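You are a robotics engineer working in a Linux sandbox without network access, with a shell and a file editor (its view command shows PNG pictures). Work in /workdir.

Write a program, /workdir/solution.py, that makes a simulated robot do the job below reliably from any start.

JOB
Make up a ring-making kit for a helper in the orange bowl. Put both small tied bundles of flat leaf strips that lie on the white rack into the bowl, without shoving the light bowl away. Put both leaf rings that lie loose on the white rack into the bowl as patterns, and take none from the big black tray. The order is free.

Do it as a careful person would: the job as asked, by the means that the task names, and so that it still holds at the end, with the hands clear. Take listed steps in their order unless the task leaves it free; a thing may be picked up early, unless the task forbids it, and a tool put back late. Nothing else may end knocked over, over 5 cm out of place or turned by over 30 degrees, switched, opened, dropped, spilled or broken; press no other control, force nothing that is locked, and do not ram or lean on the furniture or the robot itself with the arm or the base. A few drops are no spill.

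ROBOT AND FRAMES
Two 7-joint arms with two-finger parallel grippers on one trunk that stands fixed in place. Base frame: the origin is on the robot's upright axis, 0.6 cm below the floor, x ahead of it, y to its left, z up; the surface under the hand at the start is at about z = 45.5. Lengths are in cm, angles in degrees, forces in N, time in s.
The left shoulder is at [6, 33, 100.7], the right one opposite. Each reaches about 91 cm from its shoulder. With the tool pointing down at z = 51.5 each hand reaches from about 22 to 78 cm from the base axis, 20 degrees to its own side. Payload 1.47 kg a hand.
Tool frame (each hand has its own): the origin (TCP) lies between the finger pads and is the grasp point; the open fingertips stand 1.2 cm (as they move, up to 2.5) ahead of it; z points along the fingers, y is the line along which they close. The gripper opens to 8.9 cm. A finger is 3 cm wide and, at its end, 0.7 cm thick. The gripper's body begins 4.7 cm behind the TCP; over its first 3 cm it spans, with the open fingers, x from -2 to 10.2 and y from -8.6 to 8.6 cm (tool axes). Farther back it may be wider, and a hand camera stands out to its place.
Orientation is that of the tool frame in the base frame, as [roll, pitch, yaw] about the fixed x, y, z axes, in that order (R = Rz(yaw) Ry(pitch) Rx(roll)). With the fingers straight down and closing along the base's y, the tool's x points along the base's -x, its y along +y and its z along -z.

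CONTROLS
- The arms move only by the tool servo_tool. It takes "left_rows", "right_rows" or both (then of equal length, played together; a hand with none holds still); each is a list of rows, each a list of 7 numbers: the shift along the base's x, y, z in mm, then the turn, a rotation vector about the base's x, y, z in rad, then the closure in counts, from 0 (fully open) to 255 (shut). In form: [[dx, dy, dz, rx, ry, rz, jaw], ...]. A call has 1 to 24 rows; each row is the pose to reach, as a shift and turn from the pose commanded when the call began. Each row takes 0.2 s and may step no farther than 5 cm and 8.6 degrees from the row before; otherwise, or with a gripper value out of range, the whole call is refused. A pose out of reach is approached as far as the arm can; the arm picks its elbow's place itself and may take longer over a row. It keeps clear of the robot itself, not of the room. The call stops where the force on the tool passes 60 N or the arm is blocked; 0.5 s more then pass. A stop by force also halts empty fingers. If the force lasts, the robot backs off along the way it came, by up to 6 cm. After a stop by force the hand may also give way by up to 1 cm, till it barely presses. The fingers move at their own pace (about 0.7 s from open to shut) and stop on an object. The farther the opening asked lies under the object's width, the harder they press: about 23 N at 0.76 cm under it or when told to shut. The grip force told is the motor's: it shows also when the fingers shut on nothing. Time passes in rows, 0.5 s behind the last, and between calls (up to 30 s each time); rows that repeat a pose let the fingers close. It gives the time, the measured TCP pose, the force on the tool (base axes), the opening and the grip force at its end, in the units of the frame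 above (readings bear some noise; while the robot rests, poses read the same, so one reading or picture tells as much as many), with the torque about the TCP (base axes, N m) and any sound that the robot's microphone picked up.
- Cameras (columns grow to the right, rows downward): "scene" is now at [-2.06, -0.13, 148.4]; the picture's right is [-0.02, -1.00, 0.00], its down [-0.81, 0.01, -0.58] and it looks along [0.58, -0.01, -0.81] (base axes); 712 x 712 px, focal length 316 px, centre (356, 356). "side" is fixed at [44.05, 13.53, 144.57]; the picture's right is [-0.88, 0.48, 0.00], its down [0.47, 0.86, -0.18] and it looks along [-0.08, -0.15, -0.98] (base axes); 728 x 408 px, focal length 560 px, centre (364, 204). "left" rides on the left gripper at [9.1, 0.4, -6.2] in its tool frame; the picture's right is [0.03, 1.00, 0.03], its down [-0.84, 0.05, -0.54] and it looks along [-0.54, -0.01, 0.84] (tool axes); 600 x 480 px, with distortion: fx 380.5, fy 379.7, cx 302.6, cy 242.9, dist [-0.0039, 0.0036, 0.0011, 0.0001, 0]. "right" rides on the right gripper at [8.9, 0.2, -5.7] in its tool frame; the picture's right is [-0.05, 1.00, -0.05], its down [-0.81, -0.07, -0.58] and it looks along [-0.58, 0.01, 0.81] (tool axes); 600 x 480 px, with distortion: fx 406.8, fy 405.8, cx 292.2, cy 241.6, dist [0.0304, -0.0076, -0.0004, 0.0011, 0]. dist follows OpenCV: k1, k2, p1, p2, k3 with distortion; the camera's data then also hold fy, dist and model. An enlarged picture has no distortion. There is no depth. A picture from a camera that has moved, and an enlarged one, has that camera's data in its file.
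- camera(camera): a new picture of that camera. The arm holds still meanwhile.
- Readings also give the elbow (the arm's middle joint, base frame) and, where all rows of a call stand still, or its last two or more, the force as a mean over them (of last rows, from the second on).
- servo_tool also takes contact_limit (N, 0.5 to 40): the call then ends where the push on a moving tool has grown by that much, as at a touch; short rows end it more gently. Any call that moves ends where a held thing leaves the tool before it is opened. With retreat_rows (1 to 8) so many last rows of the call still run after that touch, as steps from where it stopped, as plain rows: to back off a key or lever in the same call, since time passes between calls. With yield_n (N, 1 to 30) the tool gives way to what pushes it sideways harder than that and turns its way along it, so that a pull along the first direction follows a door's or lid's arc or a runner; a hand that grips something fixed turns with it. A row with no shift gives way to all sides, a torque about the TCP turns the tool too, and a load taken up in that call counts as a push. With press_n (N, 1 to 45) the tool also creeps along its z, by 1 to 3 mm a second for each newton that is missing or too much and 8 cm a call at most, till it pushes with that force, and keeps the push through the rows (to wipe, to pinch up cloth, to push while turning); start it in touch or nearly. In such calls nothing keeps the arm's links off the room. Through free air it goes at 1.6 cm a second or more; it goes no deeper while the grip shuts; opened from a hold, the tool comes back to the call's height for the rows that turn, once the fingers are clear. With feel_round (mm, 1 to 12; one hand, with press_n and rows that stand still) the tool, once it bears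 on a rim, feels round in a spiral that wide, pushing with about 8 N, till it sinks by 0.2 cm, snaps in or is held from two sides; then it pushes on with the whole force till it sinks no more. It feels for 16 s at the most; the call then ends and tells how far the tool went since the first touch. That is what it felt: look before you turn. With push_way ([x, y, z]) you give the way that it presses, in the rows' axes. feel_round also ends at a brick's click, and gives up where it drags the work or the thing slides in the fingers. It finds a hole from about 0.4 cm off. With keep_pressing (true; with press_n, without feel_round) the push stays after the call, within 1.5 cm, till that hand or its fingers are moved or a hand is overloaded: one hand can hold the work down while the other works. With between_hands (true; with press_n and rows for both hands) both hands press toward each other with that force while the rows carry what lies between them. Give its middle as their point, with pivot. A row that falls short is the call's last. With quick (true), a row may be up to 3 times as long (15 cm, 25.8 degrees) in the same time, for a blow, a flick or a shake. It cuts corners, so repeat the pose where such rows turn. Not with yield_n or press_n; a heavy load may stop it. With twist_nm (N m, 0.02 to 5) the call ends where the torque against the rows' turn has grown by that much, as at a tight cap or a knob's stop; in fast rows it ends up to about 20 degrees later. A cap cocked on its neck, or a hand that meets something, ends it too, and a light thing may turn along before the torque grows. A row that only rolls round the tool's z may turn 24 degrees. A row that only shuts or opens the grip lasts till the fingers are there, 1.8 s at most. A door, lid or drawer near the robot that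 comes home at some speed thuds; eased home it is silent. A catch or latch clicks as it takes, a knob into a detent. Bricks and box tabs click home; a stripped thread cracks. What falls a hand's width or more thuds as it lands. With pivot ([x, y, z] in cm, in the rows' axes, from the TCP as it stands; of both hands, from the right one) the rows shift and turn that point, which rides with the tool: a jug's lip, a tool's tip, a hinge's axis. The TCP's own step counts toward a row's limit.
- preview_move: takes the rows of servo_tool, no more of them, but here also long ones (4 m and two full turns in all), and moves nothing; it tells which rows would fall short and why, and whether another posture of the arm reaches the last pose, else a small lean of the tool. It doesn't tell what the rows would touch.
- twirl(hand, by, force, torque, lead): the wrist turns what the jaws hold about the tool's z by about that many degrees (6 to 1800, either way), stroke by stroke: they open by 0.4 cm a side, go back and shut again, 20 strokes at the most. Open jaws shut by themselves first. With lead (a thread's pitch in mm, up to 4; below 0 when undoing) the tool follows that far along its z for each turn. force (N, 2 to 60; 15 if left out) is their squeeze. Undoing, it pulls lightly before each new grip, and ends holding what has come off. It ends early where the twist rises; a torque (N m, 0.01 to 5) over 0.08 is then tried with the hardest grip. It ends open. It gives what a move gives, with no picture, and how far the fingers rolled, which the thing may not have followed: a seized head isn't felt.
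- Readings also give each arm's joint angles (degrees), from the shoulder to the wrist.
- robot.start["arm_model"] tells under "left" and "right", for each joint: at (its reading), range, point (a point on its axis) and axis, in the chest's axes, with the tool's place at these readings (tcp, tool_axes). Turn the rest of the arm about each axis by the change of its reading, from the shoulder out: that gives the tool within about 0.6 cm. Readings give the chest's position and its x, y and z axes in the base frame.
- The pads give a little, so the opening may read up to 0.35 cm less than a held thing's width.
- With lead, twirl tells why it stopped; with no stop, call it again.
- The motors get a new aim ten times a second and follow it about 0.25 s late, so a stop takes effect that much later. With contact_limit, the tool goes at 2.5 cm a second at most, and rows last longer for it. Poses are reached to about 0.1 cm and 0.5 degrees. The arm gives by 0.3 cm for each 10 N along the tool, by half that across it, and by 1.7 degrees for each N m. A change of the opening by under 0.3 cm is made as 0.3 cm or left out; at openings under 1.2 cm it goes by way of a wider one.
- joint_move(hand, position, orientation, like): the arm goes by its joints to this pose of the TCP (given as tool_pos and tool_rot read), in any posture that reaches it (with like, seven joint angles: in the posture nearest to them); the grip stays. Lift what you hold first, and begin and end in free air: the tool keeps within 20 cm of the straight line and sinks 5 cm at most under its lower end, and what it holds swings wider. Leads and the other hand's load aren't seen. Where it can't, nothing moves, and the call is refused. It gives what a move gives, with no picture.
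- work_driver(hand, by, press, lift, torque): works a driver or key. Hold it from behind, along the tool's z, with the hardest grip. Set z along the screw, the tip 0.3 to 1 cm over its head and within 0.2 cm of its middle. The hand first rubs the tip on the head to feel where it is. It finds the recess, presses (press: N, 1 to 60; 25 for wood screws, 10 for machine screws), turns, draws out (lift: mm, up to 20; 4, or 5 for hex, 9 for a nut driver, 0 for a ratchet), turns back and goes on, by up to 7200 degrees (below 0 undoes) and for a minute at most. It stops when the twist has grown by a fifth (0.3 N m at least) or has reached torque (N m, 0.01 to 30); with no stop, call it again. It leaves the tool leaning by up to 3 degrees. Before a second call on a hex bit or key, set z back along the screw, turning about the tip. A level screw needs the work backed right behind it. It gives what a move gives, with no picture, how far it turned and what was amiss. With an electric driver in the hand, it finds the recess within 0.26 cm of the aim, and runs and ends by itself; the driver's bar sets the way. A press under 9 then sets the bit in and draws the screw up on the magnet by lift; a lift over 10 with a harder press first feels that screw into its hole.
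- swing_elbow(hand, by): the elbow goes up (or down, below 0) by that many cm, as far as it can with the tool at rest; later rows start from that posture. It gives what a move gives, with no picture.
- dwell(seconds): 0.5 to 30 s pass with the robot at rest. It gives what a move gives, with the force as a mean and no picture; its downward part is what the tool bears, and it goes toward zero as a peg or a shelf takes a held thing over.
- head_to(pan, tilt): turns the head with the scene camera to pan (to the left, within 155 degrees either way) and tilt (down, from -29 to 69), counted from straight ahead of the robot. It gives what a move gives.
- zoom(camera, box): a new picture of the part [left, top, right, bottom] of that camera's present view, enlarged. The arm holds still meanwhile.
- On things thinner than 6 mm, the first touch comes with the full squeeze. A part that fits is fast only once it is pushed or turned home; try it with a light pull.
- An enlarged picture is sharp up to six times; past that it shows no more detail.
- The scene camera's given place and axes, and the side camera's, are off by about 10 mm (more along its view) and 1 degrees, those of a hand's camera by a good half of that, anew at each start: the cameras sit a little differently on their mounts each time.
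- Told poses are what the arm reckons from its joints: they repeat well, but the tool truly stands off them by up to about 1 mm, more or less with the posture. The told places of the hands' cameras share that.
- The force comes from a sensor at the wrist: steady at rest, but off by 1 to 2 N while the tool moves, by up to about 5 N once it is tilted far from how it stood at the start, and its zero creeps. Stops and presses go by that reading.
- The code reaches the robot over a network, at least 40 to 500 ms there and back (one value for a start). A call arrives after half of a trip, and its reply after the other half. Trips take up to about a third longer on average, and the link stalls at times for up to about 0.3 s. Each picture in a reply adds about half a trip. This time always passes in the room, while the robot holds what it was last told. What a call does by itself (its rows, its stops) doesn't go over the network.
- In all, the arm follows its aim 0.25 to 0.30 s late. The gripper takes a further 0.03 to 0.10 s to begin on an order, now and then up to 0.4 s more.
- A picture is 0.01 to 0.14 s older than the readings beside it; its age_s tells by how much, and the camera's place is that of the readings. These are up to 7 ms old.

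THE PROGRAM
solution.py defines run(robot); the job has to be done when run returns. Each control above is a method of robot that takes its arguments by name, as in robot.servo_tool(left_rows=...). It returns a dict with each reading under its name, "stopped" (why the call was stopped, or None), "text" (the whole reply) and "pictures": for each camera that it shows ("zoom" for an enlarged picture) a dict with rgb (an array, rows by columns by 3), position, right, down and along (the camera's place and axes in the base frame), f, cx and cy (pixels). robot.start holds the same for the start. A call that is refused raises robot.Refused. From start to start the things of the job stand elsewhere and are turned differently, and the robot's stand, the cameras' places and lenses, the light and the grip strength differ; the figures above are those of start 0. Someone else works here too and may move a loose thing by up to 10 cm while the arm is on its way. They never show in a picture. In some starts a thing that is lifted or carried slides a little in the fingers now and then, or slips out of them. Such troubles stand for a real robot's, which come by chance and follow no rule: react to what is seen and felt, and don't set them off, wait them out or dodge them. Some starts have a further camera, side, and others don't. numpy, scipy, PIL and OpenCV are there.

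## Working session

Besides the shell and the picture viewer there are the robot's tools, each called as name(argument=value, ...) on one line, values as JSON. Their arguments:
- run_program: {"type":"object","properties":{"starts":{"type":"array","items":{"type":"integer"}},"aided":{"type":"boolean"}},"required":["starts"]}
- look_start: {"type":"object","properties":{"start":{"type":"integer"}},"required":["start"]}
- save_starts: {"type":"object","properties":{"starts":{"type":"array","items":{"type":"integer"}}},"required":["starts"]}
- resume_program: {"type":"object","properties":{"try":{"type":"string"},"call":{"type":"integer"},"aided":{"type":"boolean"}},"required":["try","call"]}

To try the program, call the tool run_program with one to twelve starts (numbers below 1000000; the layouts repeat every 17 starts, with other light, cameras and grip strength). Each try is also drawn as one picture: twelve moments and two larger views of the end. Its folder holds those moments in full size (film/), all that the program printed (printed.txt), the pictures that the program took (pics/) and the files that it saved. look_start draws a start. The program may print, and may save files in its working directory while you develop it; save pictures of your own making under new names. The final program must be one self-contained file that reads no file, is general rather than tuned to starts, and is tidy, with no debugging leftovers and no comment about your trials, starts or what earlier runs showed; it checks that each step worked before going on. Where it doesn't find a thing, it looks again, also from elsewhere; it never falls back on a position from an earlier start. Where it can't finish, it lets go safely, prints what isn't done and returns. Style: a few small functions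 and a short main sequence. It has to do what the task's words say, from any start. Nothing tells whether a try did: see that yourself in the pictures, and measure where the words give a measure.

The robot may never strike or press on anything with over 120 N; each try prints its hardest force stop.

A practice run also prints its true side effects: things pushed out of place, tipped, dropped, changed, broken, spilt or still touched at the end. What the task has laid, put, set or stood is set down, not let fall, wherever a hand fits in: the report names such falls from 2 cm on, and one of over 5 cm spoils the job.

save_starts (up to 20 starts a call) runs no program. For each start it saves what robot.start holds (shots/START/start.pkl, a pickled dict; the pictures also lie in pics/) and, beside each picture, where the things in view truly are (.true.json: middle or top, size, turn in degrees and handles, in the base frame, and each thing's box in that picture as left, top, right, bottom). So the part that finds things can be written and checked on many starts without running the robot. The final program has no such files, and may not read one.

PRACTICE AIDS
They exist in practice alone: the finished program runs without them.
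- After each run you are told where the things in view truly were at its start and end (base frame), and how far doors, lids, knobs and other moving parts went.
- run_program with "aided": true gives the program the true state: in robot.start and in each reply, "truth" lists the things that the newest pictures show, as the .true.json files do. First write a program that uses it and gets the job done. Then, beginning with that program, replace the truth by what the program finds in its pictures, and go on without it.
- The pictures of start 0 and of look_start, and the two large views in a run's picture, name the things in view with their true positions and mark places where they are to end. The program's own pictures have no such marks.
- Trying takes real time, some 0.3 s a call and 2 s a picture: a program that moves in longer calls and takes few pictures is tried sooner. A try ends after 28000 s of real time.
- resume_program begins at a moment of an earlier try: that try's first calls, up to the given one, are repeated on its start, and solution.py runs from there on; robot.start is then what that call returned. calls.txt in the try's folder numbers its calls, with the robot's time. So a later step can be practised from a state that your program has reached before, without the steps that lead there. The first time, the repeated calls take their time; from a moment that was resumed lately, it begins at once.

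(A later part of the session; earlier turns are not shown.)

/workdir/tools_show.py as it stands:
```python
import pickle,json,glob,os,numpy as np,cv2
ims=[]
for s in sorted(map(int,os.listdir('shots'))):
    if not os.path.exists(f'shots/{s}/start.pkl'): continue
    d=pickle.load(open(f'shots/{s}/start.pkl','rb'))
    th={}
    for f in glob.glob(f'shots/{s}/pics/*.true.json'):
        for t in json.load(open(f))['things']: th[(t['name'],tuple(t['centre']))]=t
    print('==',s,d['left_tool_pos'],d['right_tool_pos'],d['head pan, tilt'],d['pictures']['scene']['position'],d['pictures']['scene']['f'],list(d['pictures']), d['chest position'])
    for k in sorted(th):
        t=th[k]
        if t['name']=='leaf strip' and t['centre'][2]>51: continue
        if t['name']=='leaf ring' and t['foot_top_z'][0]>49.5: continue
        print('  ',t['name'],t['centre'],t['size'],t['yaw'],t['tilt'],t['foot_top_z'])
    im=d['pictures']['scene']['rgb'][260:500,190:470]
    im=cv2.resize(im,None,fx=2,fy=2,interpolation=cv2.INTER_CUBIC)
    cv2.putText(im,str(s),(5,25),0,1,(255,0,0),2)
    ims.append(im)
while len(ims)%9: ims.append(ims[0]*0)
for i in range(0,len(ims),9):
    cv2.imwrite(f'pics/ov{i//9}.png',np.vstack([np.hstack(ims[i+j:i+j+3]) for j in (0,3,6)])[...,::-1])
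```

View /workdir/pics/ov0.png

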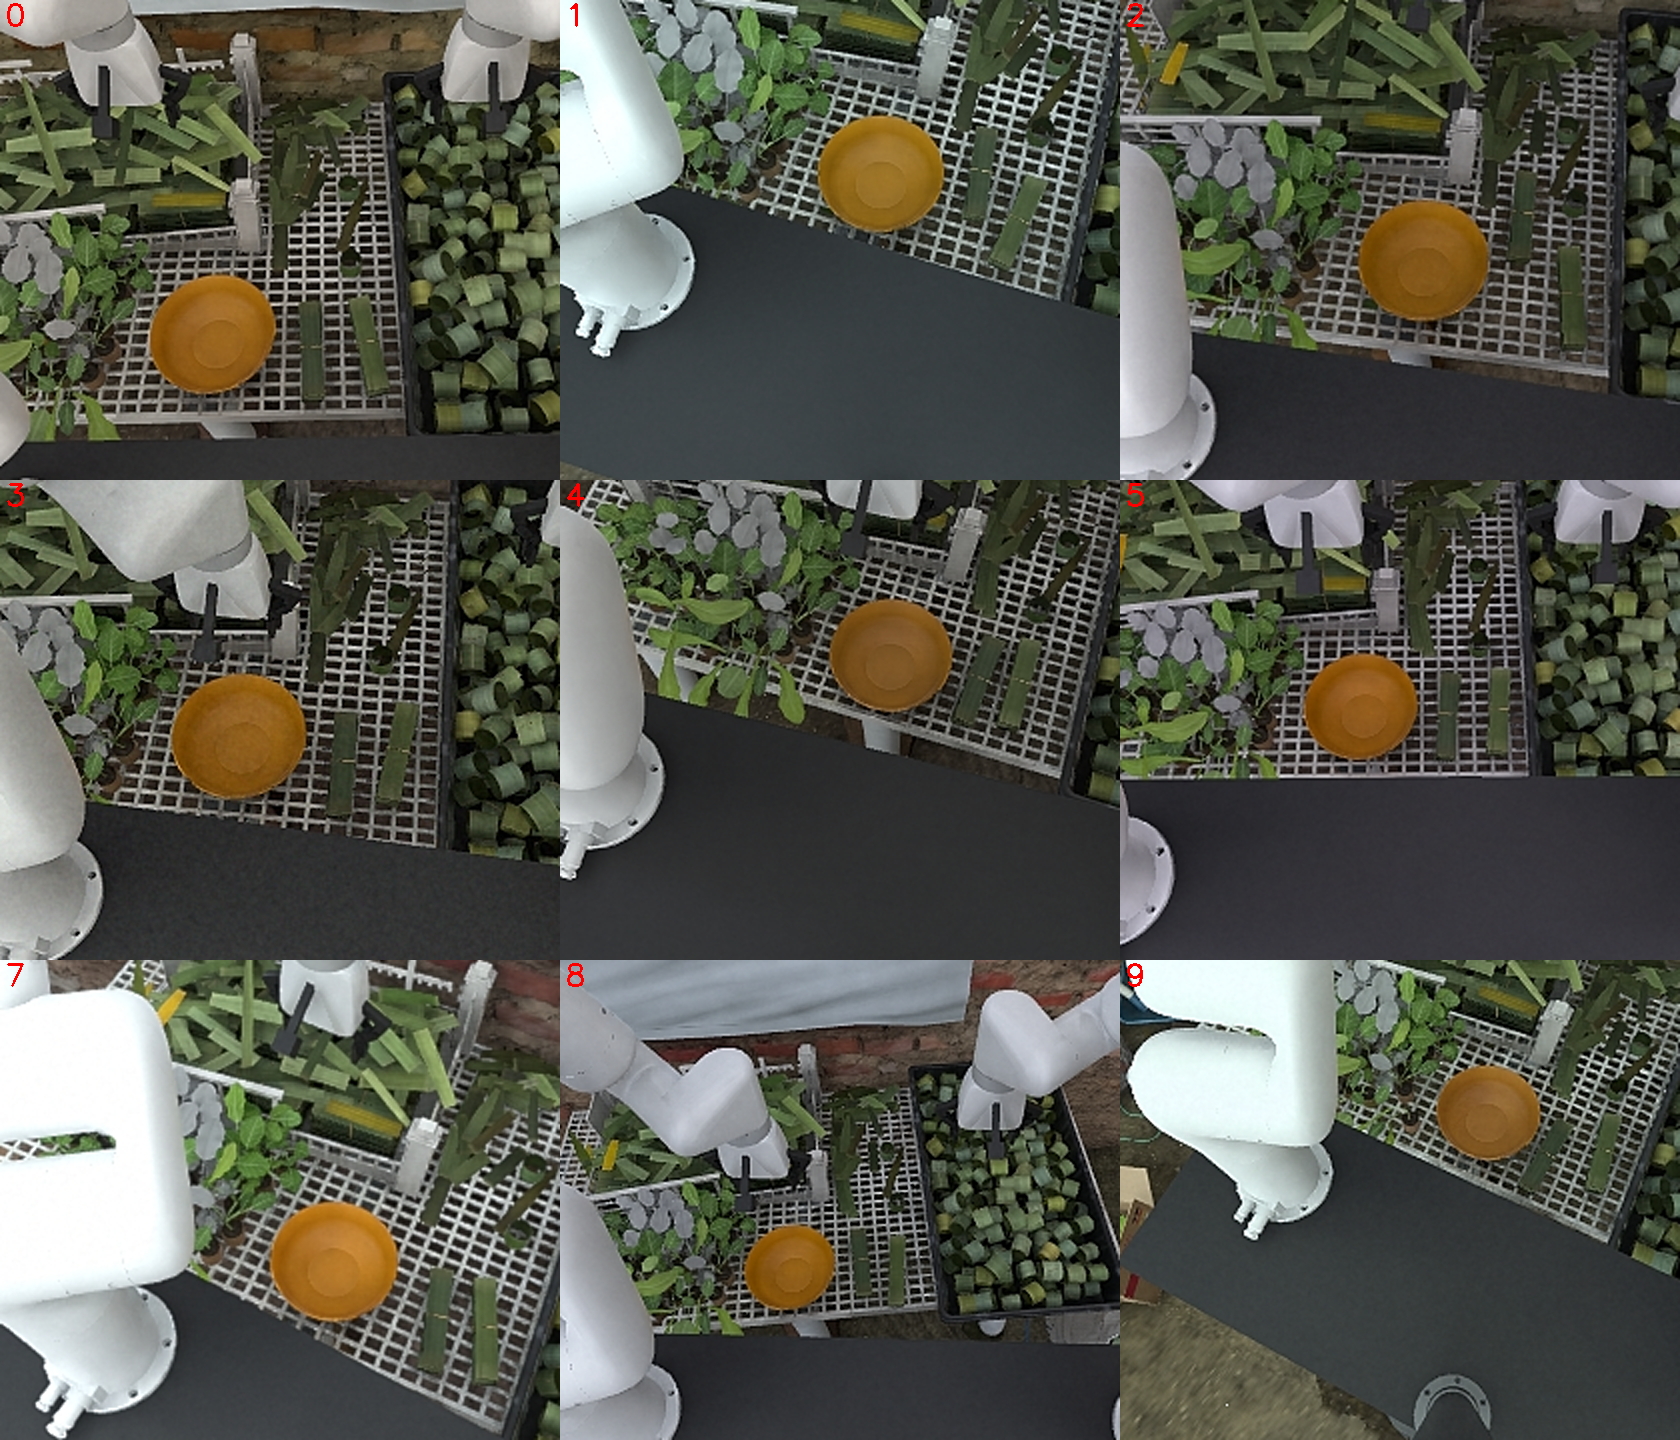

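View /workdir/pics/ov1.png

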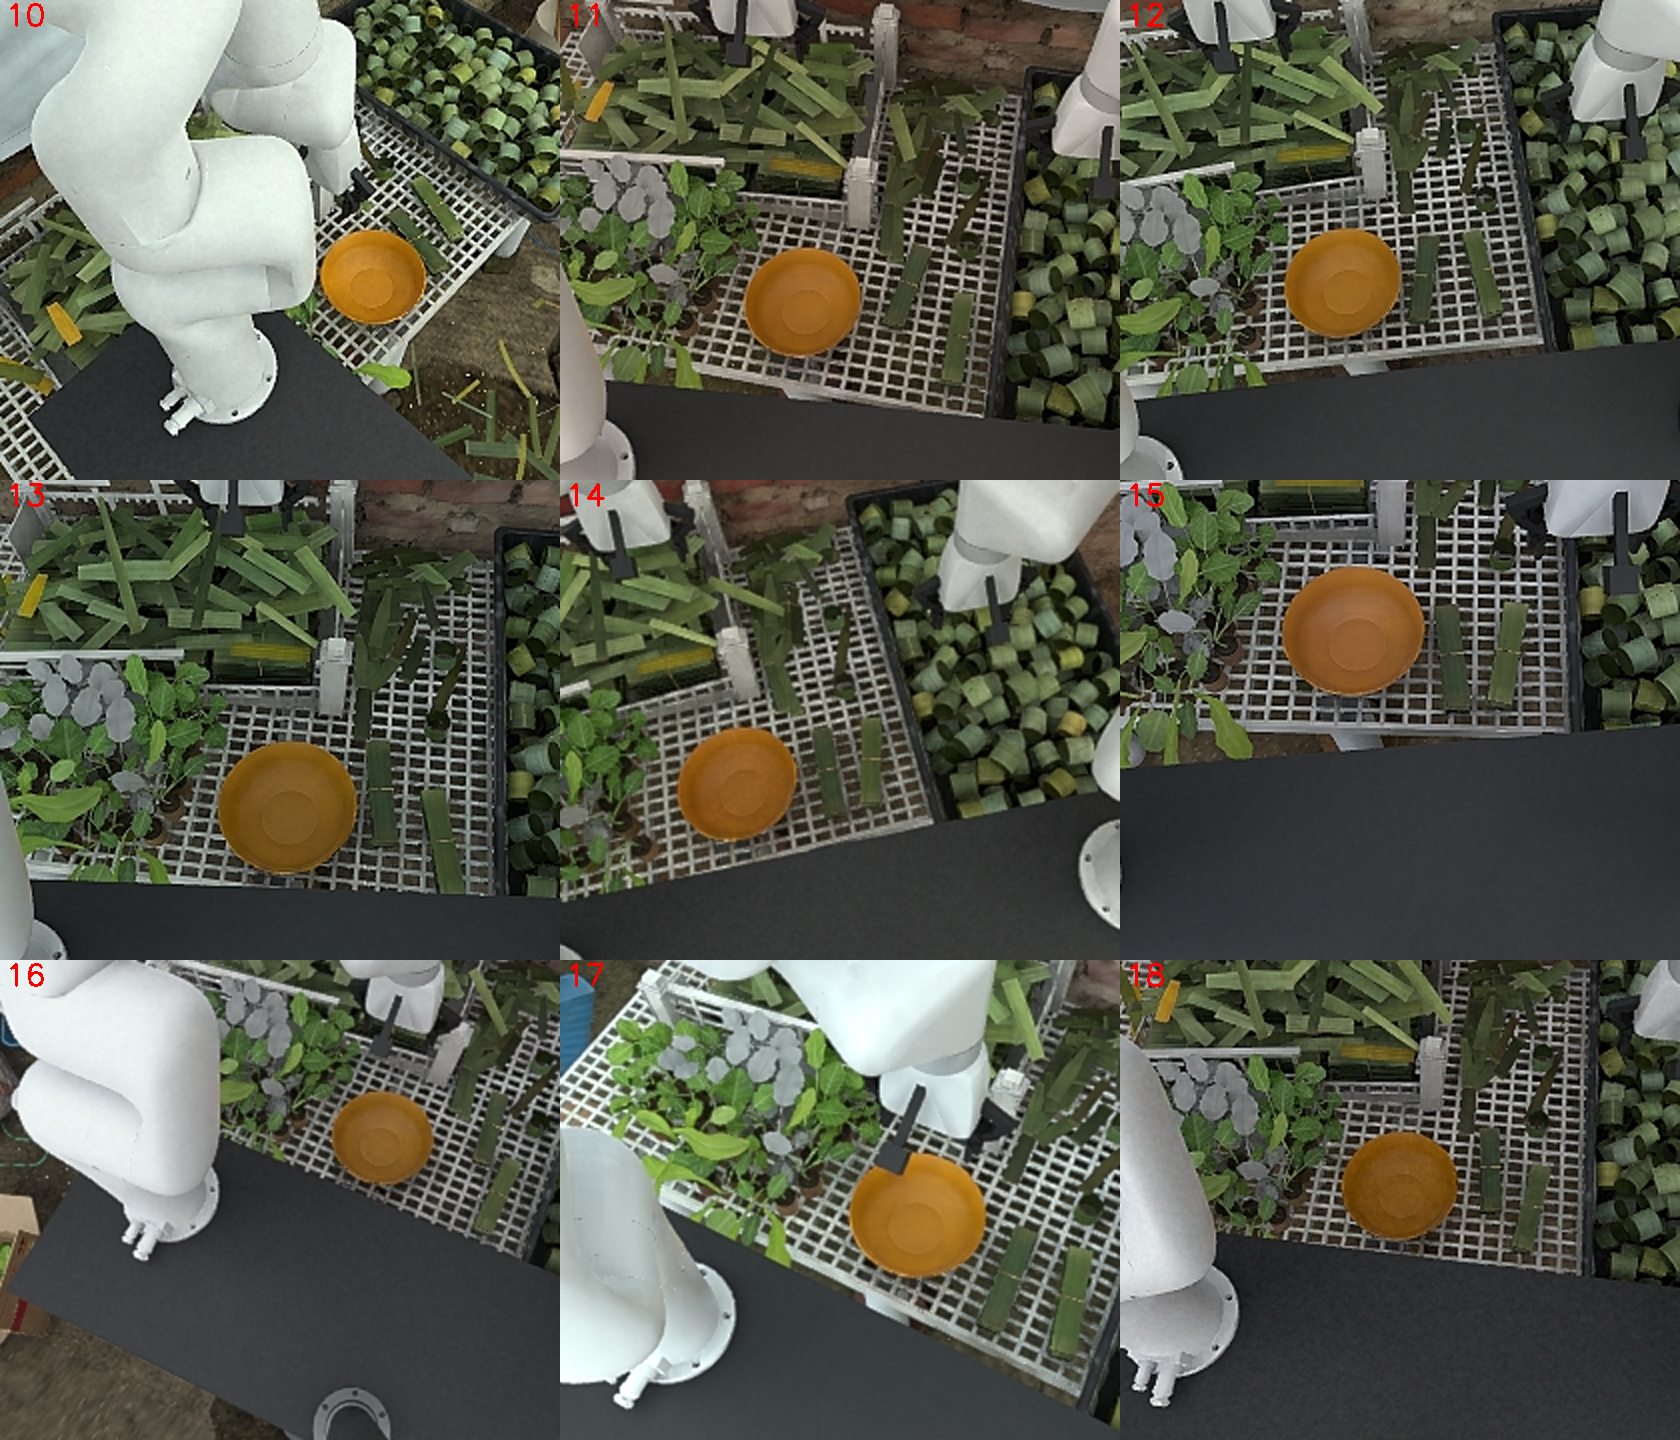

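look_start(start=10)

```text
clock: 0.0
left_tool_pos: [33.58, 41.59, 76.09]
left_tool_rot: [180.0, 0.0, -180.0]
left_wrist_force: [0.0, 0.0, 0.0]
left_moment: [0.0, 0.0, 0.0]
left_opening: 8.89
left_grip_force: 0.0
left_joint angles: [-49.8, -6.7, 35.4, 165.6, 11.2, 20.2, 154.8]
left_elbow: [8.91, 31.68, 130.29]
right_tool_pos: [46.28, 0.51, 76.22]
right_tool_rot: [180.0, 0.0, 180.0]
right_wrist_force: [0.0, 0.0, 0.0]
right_moment: [0.0, 0.0, 0.0]
right_opening: 8.89
right_grip_force: 0.0
right_joint angles: [32.4, 28.3, 7.6, 116.0, -6.1, 36.0, -136.0]
right_elbow: [21.2, -22.51, 124.0]
chest position: [0.04, -0.02, 100.68]
chest axes: [[1.0, 0.0, 0.0], [0.0, 1.0, 0.0], [0.0, 0.0, 1.0]]
head pan, tilt: [42.4, 54.8]
pictures: runs/002_start10/pics/000_scene.png, runs/002_start10/pics/000_right.png, runs/002_start10/pics/000_left.png, runs/002_start10/pics/000_side.png
```

save_starts(starts=[23,40,27,44,57,61])

```text
shots/23: start.pkl, pics/000_scene.true.json, pics/000_right.true.json, pics/000_left.true.json, pics/000_side.true.json
shots/40: start.pkl, pics/000_scene.true.json, pics/000_right.true.json, pics/000_left.true.json, pics/000_side.true.json
shots/27: start.pkl, pics/000_scene.true.json, pics/000_right.true.json, pics/000_left.true.json, pics/000_side.true.json
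shots/44: start.pkl, pics/000_scene.true.json, pics/000_right.true.json, pics/000_left.true.json, pics/000_side.true.json
start 57: the simulator could not run this start; take another
shots/61: start.pkl, pics/000_scene.true.json, pics/000_right.true.json, pics/000_left.true.json, pics/000_side.true.json
```

View /workdir/runs/002_start10/pics/000_scene.png

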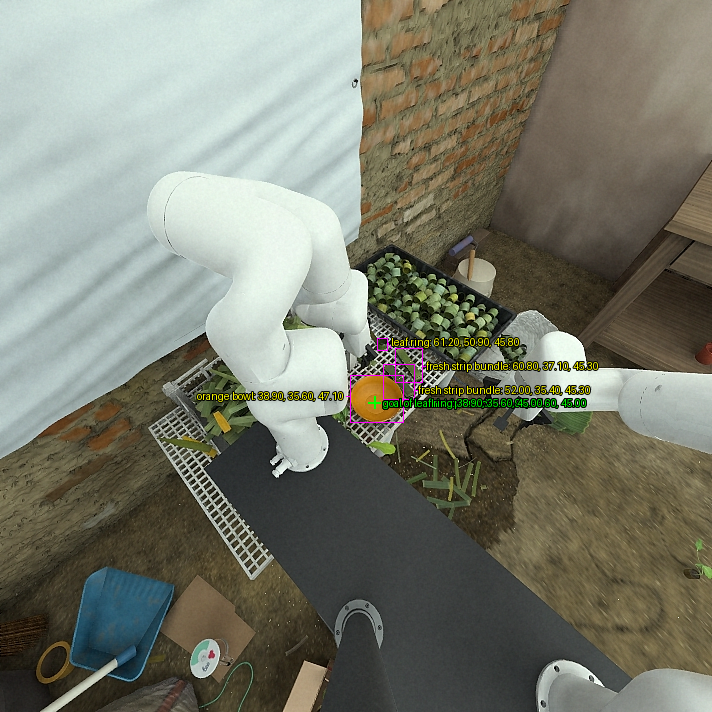

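```bash
cd /workdir; python3 tools_show.py | sed -n '/== 23/,$p' | grep -v "tilt" | awk '!/leaf ring/ || / [0-9] \[/'; python3 -c "
import cv2,numpy as np
a=[cv2.imread(f'shots/{s}/pics/000_scene.png') for s in (23,40,27,44)]
cv2.imwrite('pics/a.png',np.vstack([np.hstack(a[:2]),np.hstack(a[2:])]))"
```

```text
== 23 [35.43, 16.67, 77.74] [53.05, -20.94, 69.15] [22.6, 67.6] [ -4.37   2.43 146.74] 274.6 ['scene', 'right', 'left', 'side'] [-0.0, 0.0, 100.72]
   fresh strip bundle [35.9, -8.3, 41.8] [15.2, 3.4, 2.5] -4.0 0 [40.5, 43.0]
   fresh strip bundle [37.5, -0.8, 41.8] [15.2, 3.4, 2.5] -179.0 0 [40.5, 43.0]
   leaf ring [49.3, -7.9, 42.1] [3.7, 3.6, 3.0] -103.0 0 [40.5, 43.6]
   leaf ring [62.8, -6.5, 42.2] [3.8, 3.5, 3.0] -89.0 3 [40.5, 43.8]
   orange bowl [35.7, 13.8, 43.5] [18.1, 17.6, 5.8] -89.0 0 [40.5, 46.4]
== 27 [42.25, 48.01, 79.86] [45.66, 7.5, 75.02] [23.6, 53.5] [ -2.64   3.31 148.54] 319.0 ['scene', 'right', 'left', 'side'] [-0.0, -0.01, 100.7]
   fresh strip bundle [52.0, 35.4, 45.3] [15.8, 3.6, 2.6] 74.0 0 [44.0, 46.6]
   fresh strip bundle [60.8, 37.1, 45.3] [15.8, 3.6, 2.6] 67.0 0 [44.0, 46.6]
   leaf ring [61.2, 50.9, 45.8] [4.0, 3.9, 3.3] 2.0 4 [44.0, 47.6]
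   leaf ring [63.1, 64.3, 45.8] [4.1, 3.8, 3.3] -2.0 4 [44.0, 47.6]
   orange bowl [38.9, 35.6, 47.1] [18.8, 18.3, 6.1] -2.0 0 [44.0, 50.1]
== 40 [59.91, 19.09, 78.53] [51.21, -24.65, 73.2] [7.7, 65.8] [ -3.68   0.89 146.94] 316.9 ['scene', 'right', 'left', 'side'] [-0.0, -0.0, 100.69]
   fresh strip bundle [35.9, -8.3, 41.8] [15.2, 3.4, 2.5] -4.0 0 [40.5, 43.0]
   fresh strip bundle [37.5, -0.9, 41.8] [15.2, 3.4, 2.5] -179.0 0 [40.5, 43.0]
   leaf ring [49.3, -8.0, 42.1] [3.7, 3.6, 3.0] -103.0 0 [40.5, 43.6]
   leaf ring [62.8, -6.5, 42.2] [3.8, 3.5, 3.0] -89.0 3 [40.5, 43.8]
   orange bowl [35.7, 13.8, 43.5] [18.1, 17.6, 5.8] -89.0 0 [40.5, 46.4]
== 44 [32.35, 42.62, 77.61] [51.36, 4.99, 72.02] [39.4, 61.8] [ -4.65   4.56 147.43] 269.8 ['scene', 'right', 'left', 'side'] [-0.0, -0.0, 100.71]
   cabbage seedling [22.6, 35.6, 49.7] [12.1, 14.4, 11.3] -2.0 0 [44.0, 55.3]
   cabbage seedling [23.6, 46.1, 53.1] [13.4, 7.9, 18.1] -2.0 0 [44.0, 62.1]
   cabbage seedling [25.9, 46.5, 50.7] [11.1, 8.5, 13.4] -2.0 0 [44.0, 57.4]
   fresh strip bundle [52.0, 35.4, 45.3] [15.8, 3.6, 2.6] 74.0 0 [44.0, 46.6]
   fresh strip bundle [60.8, 37.1, 45.3] [15.8, 3.6, 2.6] 67.0 0 [44.0, 46.6]
   leaf ring [61.2, 50.8, 45.8] [4.0, 3.9, 3.3] 2.0 4 [44.0, 47.6]
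   leaf ring [63.1, 64.3, 45.8] [4.1, 3.8, 3.3] -2.0 3 [44.0, 47.6]
   long-leaved seedling [23.5, 41.0, 53.1] [7.5, 7.4, 18.1] -2.0 0 [44.0, 62.1]
   orange bowl [38.9, 35.6, 47.1] [18.8, 18.3, 6.1] -2.0 0 [44.0, 50.1]
== 61 [35.04, 49.46, 81.72] [45.99, 5.58, 78.7] [20.8, 56.1] [ -2.78   2.82 148.17] 294.4 ['scene', 'right', 'left', 'side'] [0.01, -0.0, 100.7]
   fresh strip bundle [52.0, 35.4, 45.3] [15.8, 3.6, 2.6] 74.0 0 [44.0, 46.6]
   fresh strip bundle [60.8, 37.1, 45.3] [15.8, 3.6, 2.6] 67.0 0 [44.0, 46.6]
   leaf ring [61.2, 50.8, 45.8] [4.0, 3.9, 3.3] 2.0 4 [44.0, 47.6]
   leaf ring [63.1, 64.3, 45.8] [4.1, 3.8, 3.3] -2.0 3 [44.0, 47.6]
   orange bowl [38.9, 35.6, 47.1] [18.8, 18.3, 6.1] -2.0 0 [44.0, 50.1]
```

View /workdir/pics/a.png

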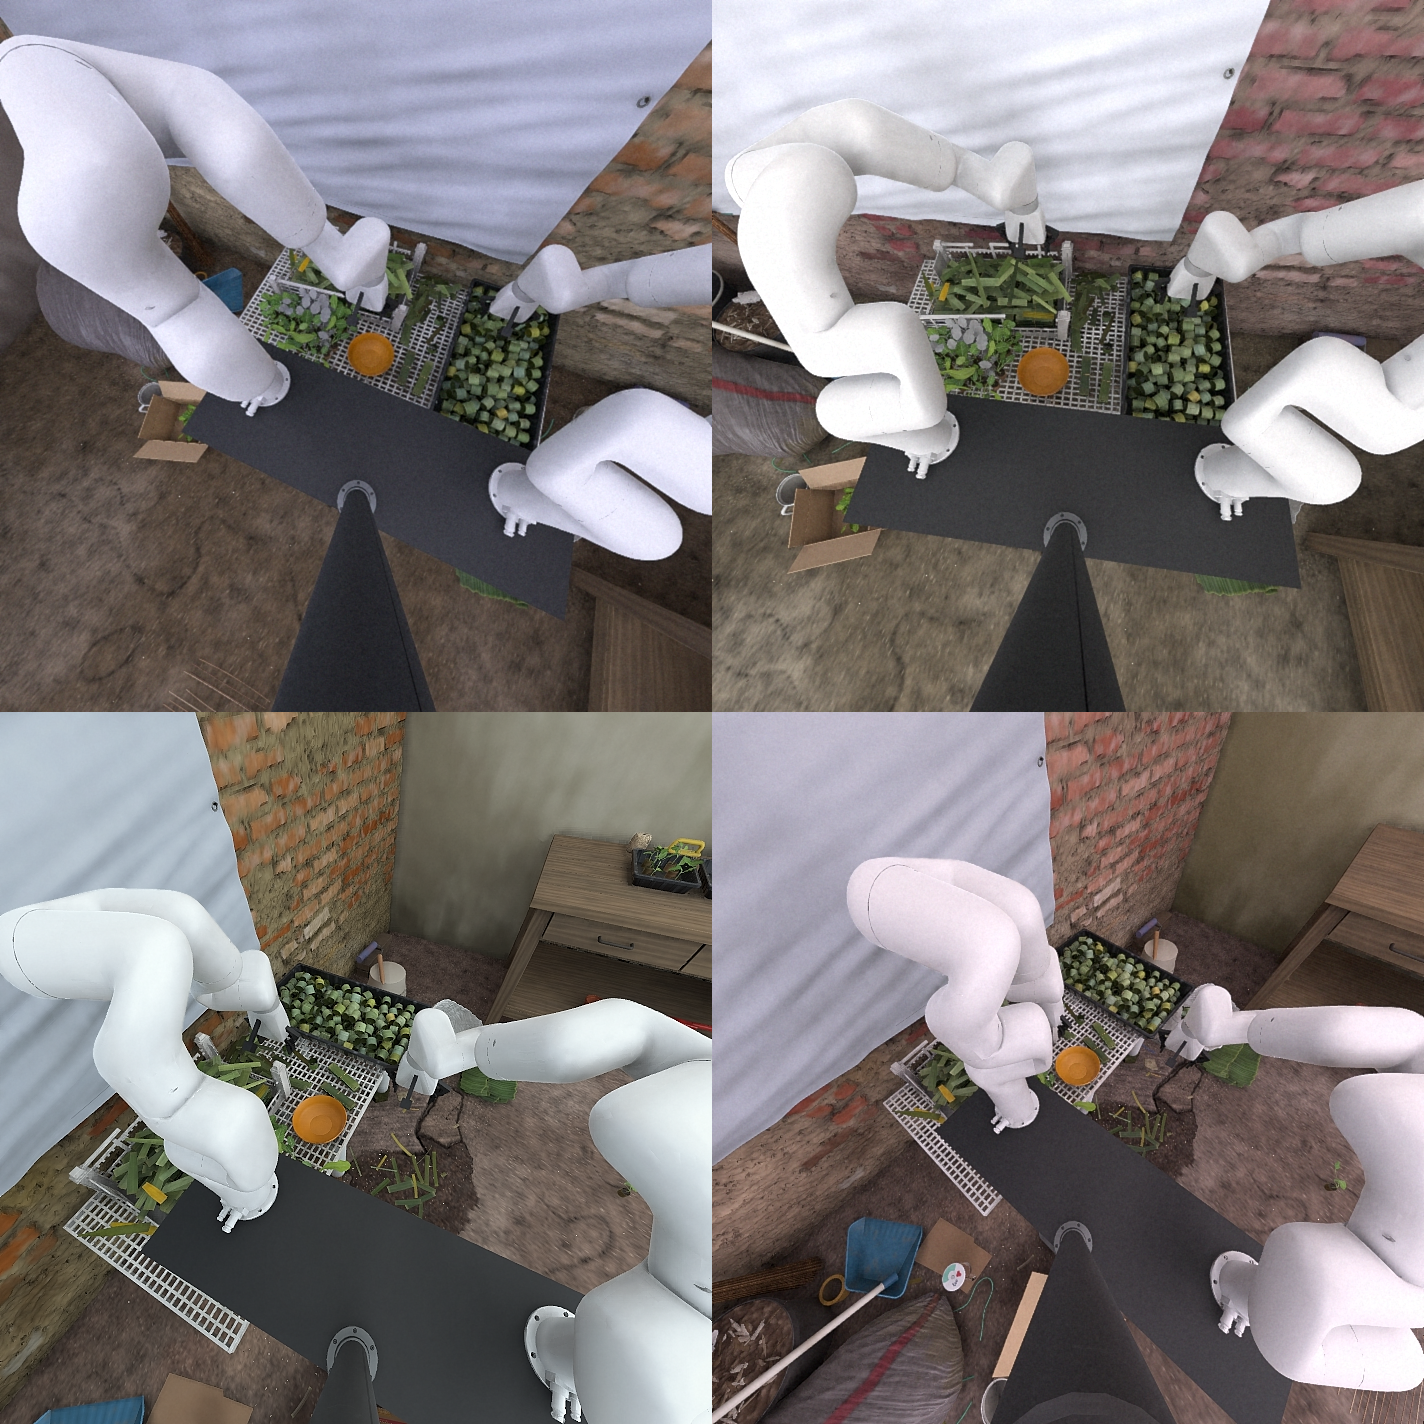

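```bash
cd /workdir; mkdir -p dev; cat > dev/base.py <<'E'
import numpy as np, pickle, cv2
from scipy.spatial.transform import Rotation as Rot

def frame(yaw, lean=0.0, roll=0.0):
    """tool x (camera side) points to heading yaw; lean swings the fingers toward that heading"""
    return (Rot.from_euler('z', yaw, degrees=True)*Rot.from_euler('y', -lean, degrees=True)*Rot.from_euler('x', 180+roll, degrees=True)).as_matrix()

class Arm:
    def __init__(s, robot, side):
        s.robot, s.side, s.r, s.jaw = robot, side, robot.start, 0
    @property
    def pos(s): return np.array(s.r[s.side+'_tool_pos'])
    @property
    def rot(s): return Rot.from_euler('xyz', s.r[s.side+'_tool_rot'], degrees=True).as_matrix()
    def move(s, pos=None, rot=None, jaw=None, step=4.0, **kw):
        pos = s.pos if pos is None else np.array(pos, float)
        rot = s.rot if rot is None else rot
        if jaw is not None: s.jaw = jaw
        while True:
            d = pos - s.pos; w = Rot.from_matrix(rot @ s.rot.T).as_rotvec()
            n = int(max(1, np.ceil(np.linalg.norm(d)/step), np.ceil(np.degrees(np.linalg.norm(w))/8)))
            rows = [[*map(float, d*10*k/n), *map(float, w*k/n), s.jaw] for k in range(1, min(n, 24)+1)]
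            s.r = s.robot.servo_tool(**{s.side+'_rows': rows}, **kw)
            if n <= 24 or s.r['stopped']: break
        print(s.side, 'move', np.round(pos,1), '->', s.pos, s.r[s.side+'_tool_rot'], s.r['stopped'], s.r[s.side+'_joint angles'], 'F', s.r[s.side+'_wrist_force'], 'open', s.r[s.side+'_opening'], s.r[s.side+'_grip_force'])
        return s.r
    def joint(s, pos, rot, **kw):
        s.r = s.robot.joint_move(hand=s.side, position=list(map(float,pos)), orientation=list(map(float,Rot.from_matrix(rot).as_euler('xyz', degrees=True))), **kw)
        print(s.side, 'joint', s.pos, s.r[s.side+'_joint angles'], s.r['stopped'], s.r['clock'])
E
cat dev/base.py > solution.py; cat >> solution.py <<'E'

def run(robot):
    L, R = Arm(robot,'left'), Arm(robot,'right')
    out = []
    def shot(cam, tag):
        r = robot.camera(camera=cam); out.append((tag, r)); return r
    r = L.move([45,45,85]); print(r['text'], list(r), list(r['pictures']))
    print(robot.preview_move(right_rows=[[120,160,-330,0,0,0,0]]))
    R.joint([45,-8,78], frame(0,33), like=[20,30,0,110,0,50,20])
    for p in ([42,0,75],[42,15,75],[55,0,75],[65,0,75],[65,-3,62],[53,-3,62],[40,0,64],[42,20,66]):
        R.move(p, frame(0,33)); r=shot('right', str(p))
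    print(r['text'])
    R.move([38,20,62], frame(0,0)); shot('right','bowl')
    R.move([38,0,62], frame(-90,-20)); shot('right','bowlside')
    R.move([50,-3,66], frame(90,-10)); shot('right','trayside')
    R.move([45,-5,80], frame(-90,0))
    L.joint([45,15,80], frame(-90,90+33))
    for j in (0,100,150,255):
        R.move(jaw=j); shot('left', f'jaw{j}')
    R.move([45,-5,80], frame(0,0), jaw=100); shot('left','side')
    pickle.dump(out, open('out.pkl','wb'))
E
```

```text
(no output)
```

run_program(starts=[0], aided=true)

```text
start 0: the program crashed; ended at 37 s after 27 calls; force stops 0; side effects: none; picture: runs/004_start0/film.png
truly, at the start (base frame, cm): fresh strip bundle middle [37.6, -5.1, 46.9], turned 9.0 degrees; orange bowl middle [38.2, 19.8, 48.8], turned -86.0 degrees; fresh strip bundle middle [36.8, 4.2, 46.9], turned -178.0 degrees; leaf ring middle [52.4, -2.6, 47.2], turned -81.0 degrees; leaf ring middle [68.7, -2.6, 47.4], turned -89.0 degrees; leaf strip middle [65.4, 23.5, 57.4], turned -120.0 degrees; leaf strip middle [68.7, 23.5, 57.8], turned -69.0 degrees; leaf strip middle [68.8, 31.0, 57.6], turned -84.0 degrees; leaf strip middle [61.7, 25.9, 54.7], turned -88.0 degrees; leaf strip middle [68.6, 32.6, 57.4], turned -67.0 degrees; leaf ring middle [57.4, -29.3, 53.8], turned -6.0 degrees; leaf strip middle [69.0, 34.4, 57.9], turned -111.0 degrees; leaf strip middle [65.3, 36.8, 57.1], turned -86.0 degrees; leaf ring middle [48.5, -17.2, 53.0], turned 173.0 degrees; leaf ring middle [57.1, -20.6, 51.3], turned -156.0 degrees; leaf ring middle [69.9, -23.2, 54.3], turned 84.0 degrees
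truly, at the end (base frame, cm): fresh strip bundle middle [37.6, -5.1, 46.9], turned 9.0 degrees; orange bowl middle [38.2, 19.8, 48.8], turned -86.0 degrees; fresh strip bundle middle [36.8, 4.2, 46.9], turned -178.0 degrees; leaf ring middle [52.4, -2.6, 47.2], turned -81.0 degrees; leaf ring middle [68.7, -2.6, 47.4], turned -89.0 degrees; leaf ring middle [48.5, -17.2, 53.0], turned 173.0 degrees; leaf ring middle [43.3, -17.7, 52.0], turned 66.0 degrees; leaf ring middle [43.3, -22.6, 54.4], turned 5.0 degrees; leaf ring middle [44.8, -14.3, 49.9], turned -118.0 degrees; leaf ring middle [49.6, -15.0, 49.7], turned -136.0 degrees; leaf ring middle [38.5, -15.0, 49.9], turned 115.0 degrees; leaf ring middle [56.1, -14.5, 50.6], turned 90.0 degrees; leaf ring middle [46.5, -20.0, 50.9], turned 22.0 degrees; leaf ring middle [52.2, -19.9, 51.2], turned 42.0 degrees; leaf ring middle [36.3, -19.7, 51.4], turned -151.0 degrees; leaf ring middle [34.8, -15.0, 49.4], turned 56.0 degrees
02 7.504e+01] [180.0, -32.9, 0.0] None [84.9, 49.5, -42.3, 118.1, 48.5, 3.9, 11.4] F [-0.3, -0.8, -0.5] open 8.87 0.0
right move [65.  0. 75.] -> [65.01  0.12 74.93] [179.9, -32.8, 0.1] None [71.1, 58.9, -41.8, 98.2, 46.8, 12.5, 8.8] F [-0.2, -0.4, -0.3] open 8.87 0.0
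right move [65. -3. 62.] -> [64.99 -3.07 61.97] [-179.9, -33.1, -0.1] None [57.2, 71.2, -25.3, 91.1, 49.7, -2.5, 3.2] F [-0.2, -0.8, -0.1] open 8.87 0.0
right move [53. -3. 62.] -> [52.93 -3.03 62.04] [-179.9, -33.1, -0.1] None [60.5, 60.0, -13.1, 113.4, 52.4, -19.7, 2.4] F [-0.2, -0.8, -0.4] open 8.87 0.0
right move [40.  0. 64.] -> [4.006e+01 5.000e-02 6.402e+01] [-179.8, -33.1, -0.1] None [77.1, 53.2, -10.0, 124.7, 70.6, -24.7, 0.8] F [-0.2, -0.7, -0.6] open 8.87 0.0
right move [42. 20. 66.] -> [42.06 20.   66.01] [179.7, -33.0, 0.2] None [109.2, 81.7, -55.7, 91.3, 53.0, 27.9, 44.8] F [-0.3, -0.9, -0.2] open 8.87 0.0
taken
right move [38. 20. 62.] -> [37.91 19.97 62.02] [-179.9, -0.2, 0.1] None [89.9, 72.7, -41.9, 80.2, 57.0, 49.3, 29.8] F [-0.1, 0.1, -0.1] open 8.87 0.1
right move [38.  0. 62.] -> [ 3.802e+01 -3.000e-02  6.197e+01] [179.8, 20.4, -90.0] None [83.3, 52.1, -36.7, 124.3, 105.3, 38.8, 51.3] F [-0.4, -0.7, 0.3] open 8.87 0.0
right move [50. -3. 66.] -> [49.94 -2.89 66.  ] [180.0, 9.7, 90.0] None [75.5, 58.7, -42.3, 102.2, 43.0, 44.5, -77.9] F [-0.4, 0.3, -0.1] open 8.87 0.0
right move [45. -5. 80.] -> [45.04 -5.08 79.98] [179.9, 0.0, -90.3] None [105.1, 56.6, -78.9, 120.6, 64.4, 65.3, 83.8] F [-0.1, 0.0, 0.1] open 8.87 0.1
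Traceback (most recent call last):
  File "solution.py", line 46, in run
    L.joint([45,15,80], frame(-90,90+33))
    ~~~~~~~^^^^^^^^^^^^^^^^^^^^^^^^^^^^^^
  File "solution.py", line 28, in joint
    s.r = s.robot.joint_move(hand=s.side, position=list(map(float,pos)), orientation=list(map(float,Rot.from_matrix(rot).as_euler('xyz', degrees=True))), **kw)
          ~~~~~~~~~~~~~~~~~~^^^^^^^^^^^^^^^^^^^^^^^^^^^^^^^^^^^^^^^^^^^^^^^^^^^^^^^^^^^^^^^^^^^^^^^^^^^^^^^^^^^^^^^^^^^^^^^^^^^^^^^^^^^^^^^^^^^^^^^^^^^^^^^^^^^
Refused: it found no way there; nothing moved
```

```bash
cd /workdir; ls runs/004_start0 runs/004_start0/pics; head -c 3500 runs/004_start0/printed.txt; cat runs/004_start0/calls.txt | cut -c1-150 | head -8
cat > dev/mont.py <<'E'
import sys,cv2,numpy as np
def mont(ims,cols=3,scale=1):
    h=max(i.shape[0] for i in ims);w=max(i.shape[1] for i in ims)
    ims=[cv2.copyMakeBorder(i,0,h-i.shape[0],0,w-i.shape[1],0) for i in ims]
    while len(ims)%cols: ims.append(ims[0]*0)
    m=np.vstack([np.hstack(ims[i:i+cols]) for i in range(0,len(ims),cols)])
    return cv2.resize(m,None,fx=scale,fy=scale,interpolation=cv2.INTER_AREA) if scale!=1 else m
if __name__=='__main__':
    ims=[]
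    for f in sys.argv[3:]:
        i=cv2.imread(f); cv2.putText(i,f.split('/')[-1][:-4],(4,16),0,.55,(0,0,255),2); ims.append(i)
    cv2.imwrite('/workdir/pics/m.png',mont(ims,int(sys.argv[1]),float(sys.argv[2])))
E
python3 dev/mont.py 3 1 $(ls runs/004_start0/pics/*right.png | tail -11)
```

```text
runs/004_start0:
calls.txt
film
film.png
pics
printed.txt
solution.py

runs/004_start0/pics:
000_left.json
000_left.png
000_right.json
000_right.png
000_scene.json
000_scene.png
000_side.json
000_side.png
006_right.json
006_right.png
008_right.json
008_right.png
010_right.json
010_right.png
013_right.json
013_right.png
015_right.json
015_right.png
017_right.json
017_right.png
020_right.json
020_right.png
022_right.json
022_right.png
024_right.json
024_right.png
027_right.json
027_right.png
030_right.json
030_right.png
left move [45. 45. 85.] -> [45.08 44.91 85.  ] [-179.9, 0.0, 180.0] None [-107.8, 25.5, 92.2, 137.5, -34.6, 49.2, -171.1] F [0.0, 0.1, 0.1] open 8.87 0.0
clock: 2.6
left_tool_pos: [45.08, 44.91, 85.0]
left_tool_rot: [-179.9, 0.0, 180.0]
left_wrist_force: [0.0, 0.1, 0.1]
left_moment: [-0.01, 0.0, 0.0]
left_opening: 8.87
left_grip_force: 0.0
left_joint angles: [-107.8, 25.5, 92.2, 137.5, -34.6, 49.2, -171.1]
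left_elbow: [7.19, 46.51, 127.2]
right_tool_pos: [57.45, -19.17, 81.53]
right_tool_rot: [180.0, 0.0, 180.0]
right_wrist_force: [0.0, 0.1, -0.2]
right_moment: [-0.02, 0.0, 0.01]
right_opening: 8.87
right_grip_force: 0.1
right_joint angles: [-24.8, 31.1, 43.7, 111.8, -28.5, 48.4, -145.7]
right_elbow: [24.2, -37.4, 123.8]
left joints allow a turn about the tool's z of: [20.0, -360.0]
chest position: [-0.0, -0.01, 100.71]
chest axes: [[1.0, 0.0, 0.0], [0.0, 1.0, 0.0], [0.0, 0.0, 1.0]]
head pan, tilt: [-0.9, 54.5] ['stopped', 'text', 'clock', 'left_tool_pos', 'left_tool_rot', 'left_wrist_force', 'left_moment', 'left_opening', 'left_grip_force', 'left_joint angles', 'left_elbow', 'right_tool_pos', 'right_tool_rot', 'right_wrist_force', 'right_moment', 'right_opening', 'right_grip_force', 'right_joint angles', 'right_elbow', "left joints allow a turn about the tool's z of", 'chest position', 'chest axes', 'head pan, tilt', 'truth', 'pictures'] []
{'stopped': None, 'text': 'right hand would fall short: row 1 (row 1: the arm is stretched; short by 4.6 cm and 0.0 degrees; no clear posture reaches the last pose from here)', 'right hand would fall short': 'row 1 (row 1: the arm is stretched; short by 4.6 cm and 0.0 degrees; no clear posture reaches the last pose from here)', 'truth': [{'name': 'fresh strip bundle', 'centre': [37.6, -5.1, 46.9], 'size': [16.9, 3.8, 2.7], 'yaw': 9.0, 'tilt': 0, 'foot_top_z': [45.5, 48.3]}, {'name': 'orange bowl', 'centre': [38.2, 19.8, 48.8], 'size': [20.0, 19.5, 6.5], 'yaw': -86.0, 'tilt': 0, 'foot_top_z': [45.5, 52.0]}, {'name': 'fresh strip bundle', 'centre': [36.8, 4.2, 46.9], 'size': [16.9, 3.8, 2.7], 'yaw': -178.0, 'tilt': 0, 'foot_top_z': [45.5, 48.3]}, {'name': 'leaf ring', 'centre': [52.4, -2.6, 47.2], 'size': [4.2, 4.0, 3.4], 'yaw': -81.0, 'tilt':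 0, 'foot_top_z': [45.5, 49.0]}, {'name': 'leaf ring', 'centre': [68.7, -2.6, 47.4], 'size': [4.2, 4.0, 3.4], 'yaw': -89.0, 'tilt': 4, 'foot_top_z': [45.5, 49.2]}, {'name': 'leaf ring', 'centre': [57.4, -29.3, 53.8], 'size': [5.3, 4.0, 4.2], 'yaw': -6.0, 'tilt': 85, 'foot_top_z': [51.3, 56.4]}, {'name': 'leaf ring', 'centre': [48.5, -17.2, 53.0], 'size': [4.9, 4.1, 3.9], 'yaw': 173.0, 'tilt': 43, 'foot_top_z': [50.0, 55.9]}, {'name': 'leaf ring', 'centre': [69.9, -23.2, 54.3], 'size': [4.9, 3.6, 4.0], 'yaw': 84.0, 'tilt': 89, 'foot_top_z': [51.4, 57.1]}, {'name': 'leaf ring', 'centre': [57.1, -20.6, 51.3], 'size': [4.3, 3.4, 3.9], 'yaw': -156.0, 'tilt': 93, 'foot_top_z': [48.5, 54.1]}, {'name': 'leaf ring', 'centre': [56.2, -25.2, 51.5], 'size': [4.5, 3.6, 3.4], 'yaw': 121.0, 'tilt': 90, 'foot_top_z': [48.7, 54.2]}, {'name': 'leaf ring', 'centre': [52.2, -19.9, 51.2], 'size': [3.9, 3.7, 4.2], 'yaw': 42.0, 'tilt': 75, 'foot_top_z': [48.7, 53.8]}, {'name': 'leaf ring', 'centre': [43.3, -22.6, 54.4], 'size': [4.9, 4.1, 3.9], 'yaw': 5.0, 'tilt': 74, 'foot_top_z': [51.1, 57.7]}, {'name': 'leaf ring', 'centre': [61.5, -25.8, 51.6], 'size': [4.5, 4.0, 3.4], 'yaw': -123.0, 'tilt': 90, 'foot_top_z': [48.7, 54.5]}, {'name': 'leaf ring', 'centre': [49.4, -29.3, 53.4], 'size1 2.6 s servo_tool
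2 2.7 s preview_move
3 6.6 s joint_move
4 7.8 s servo_tool
5 8.0 s camera
6 9.5 s servo_tool
7 9.6 s camera
8 11.5 s servo_tool
```

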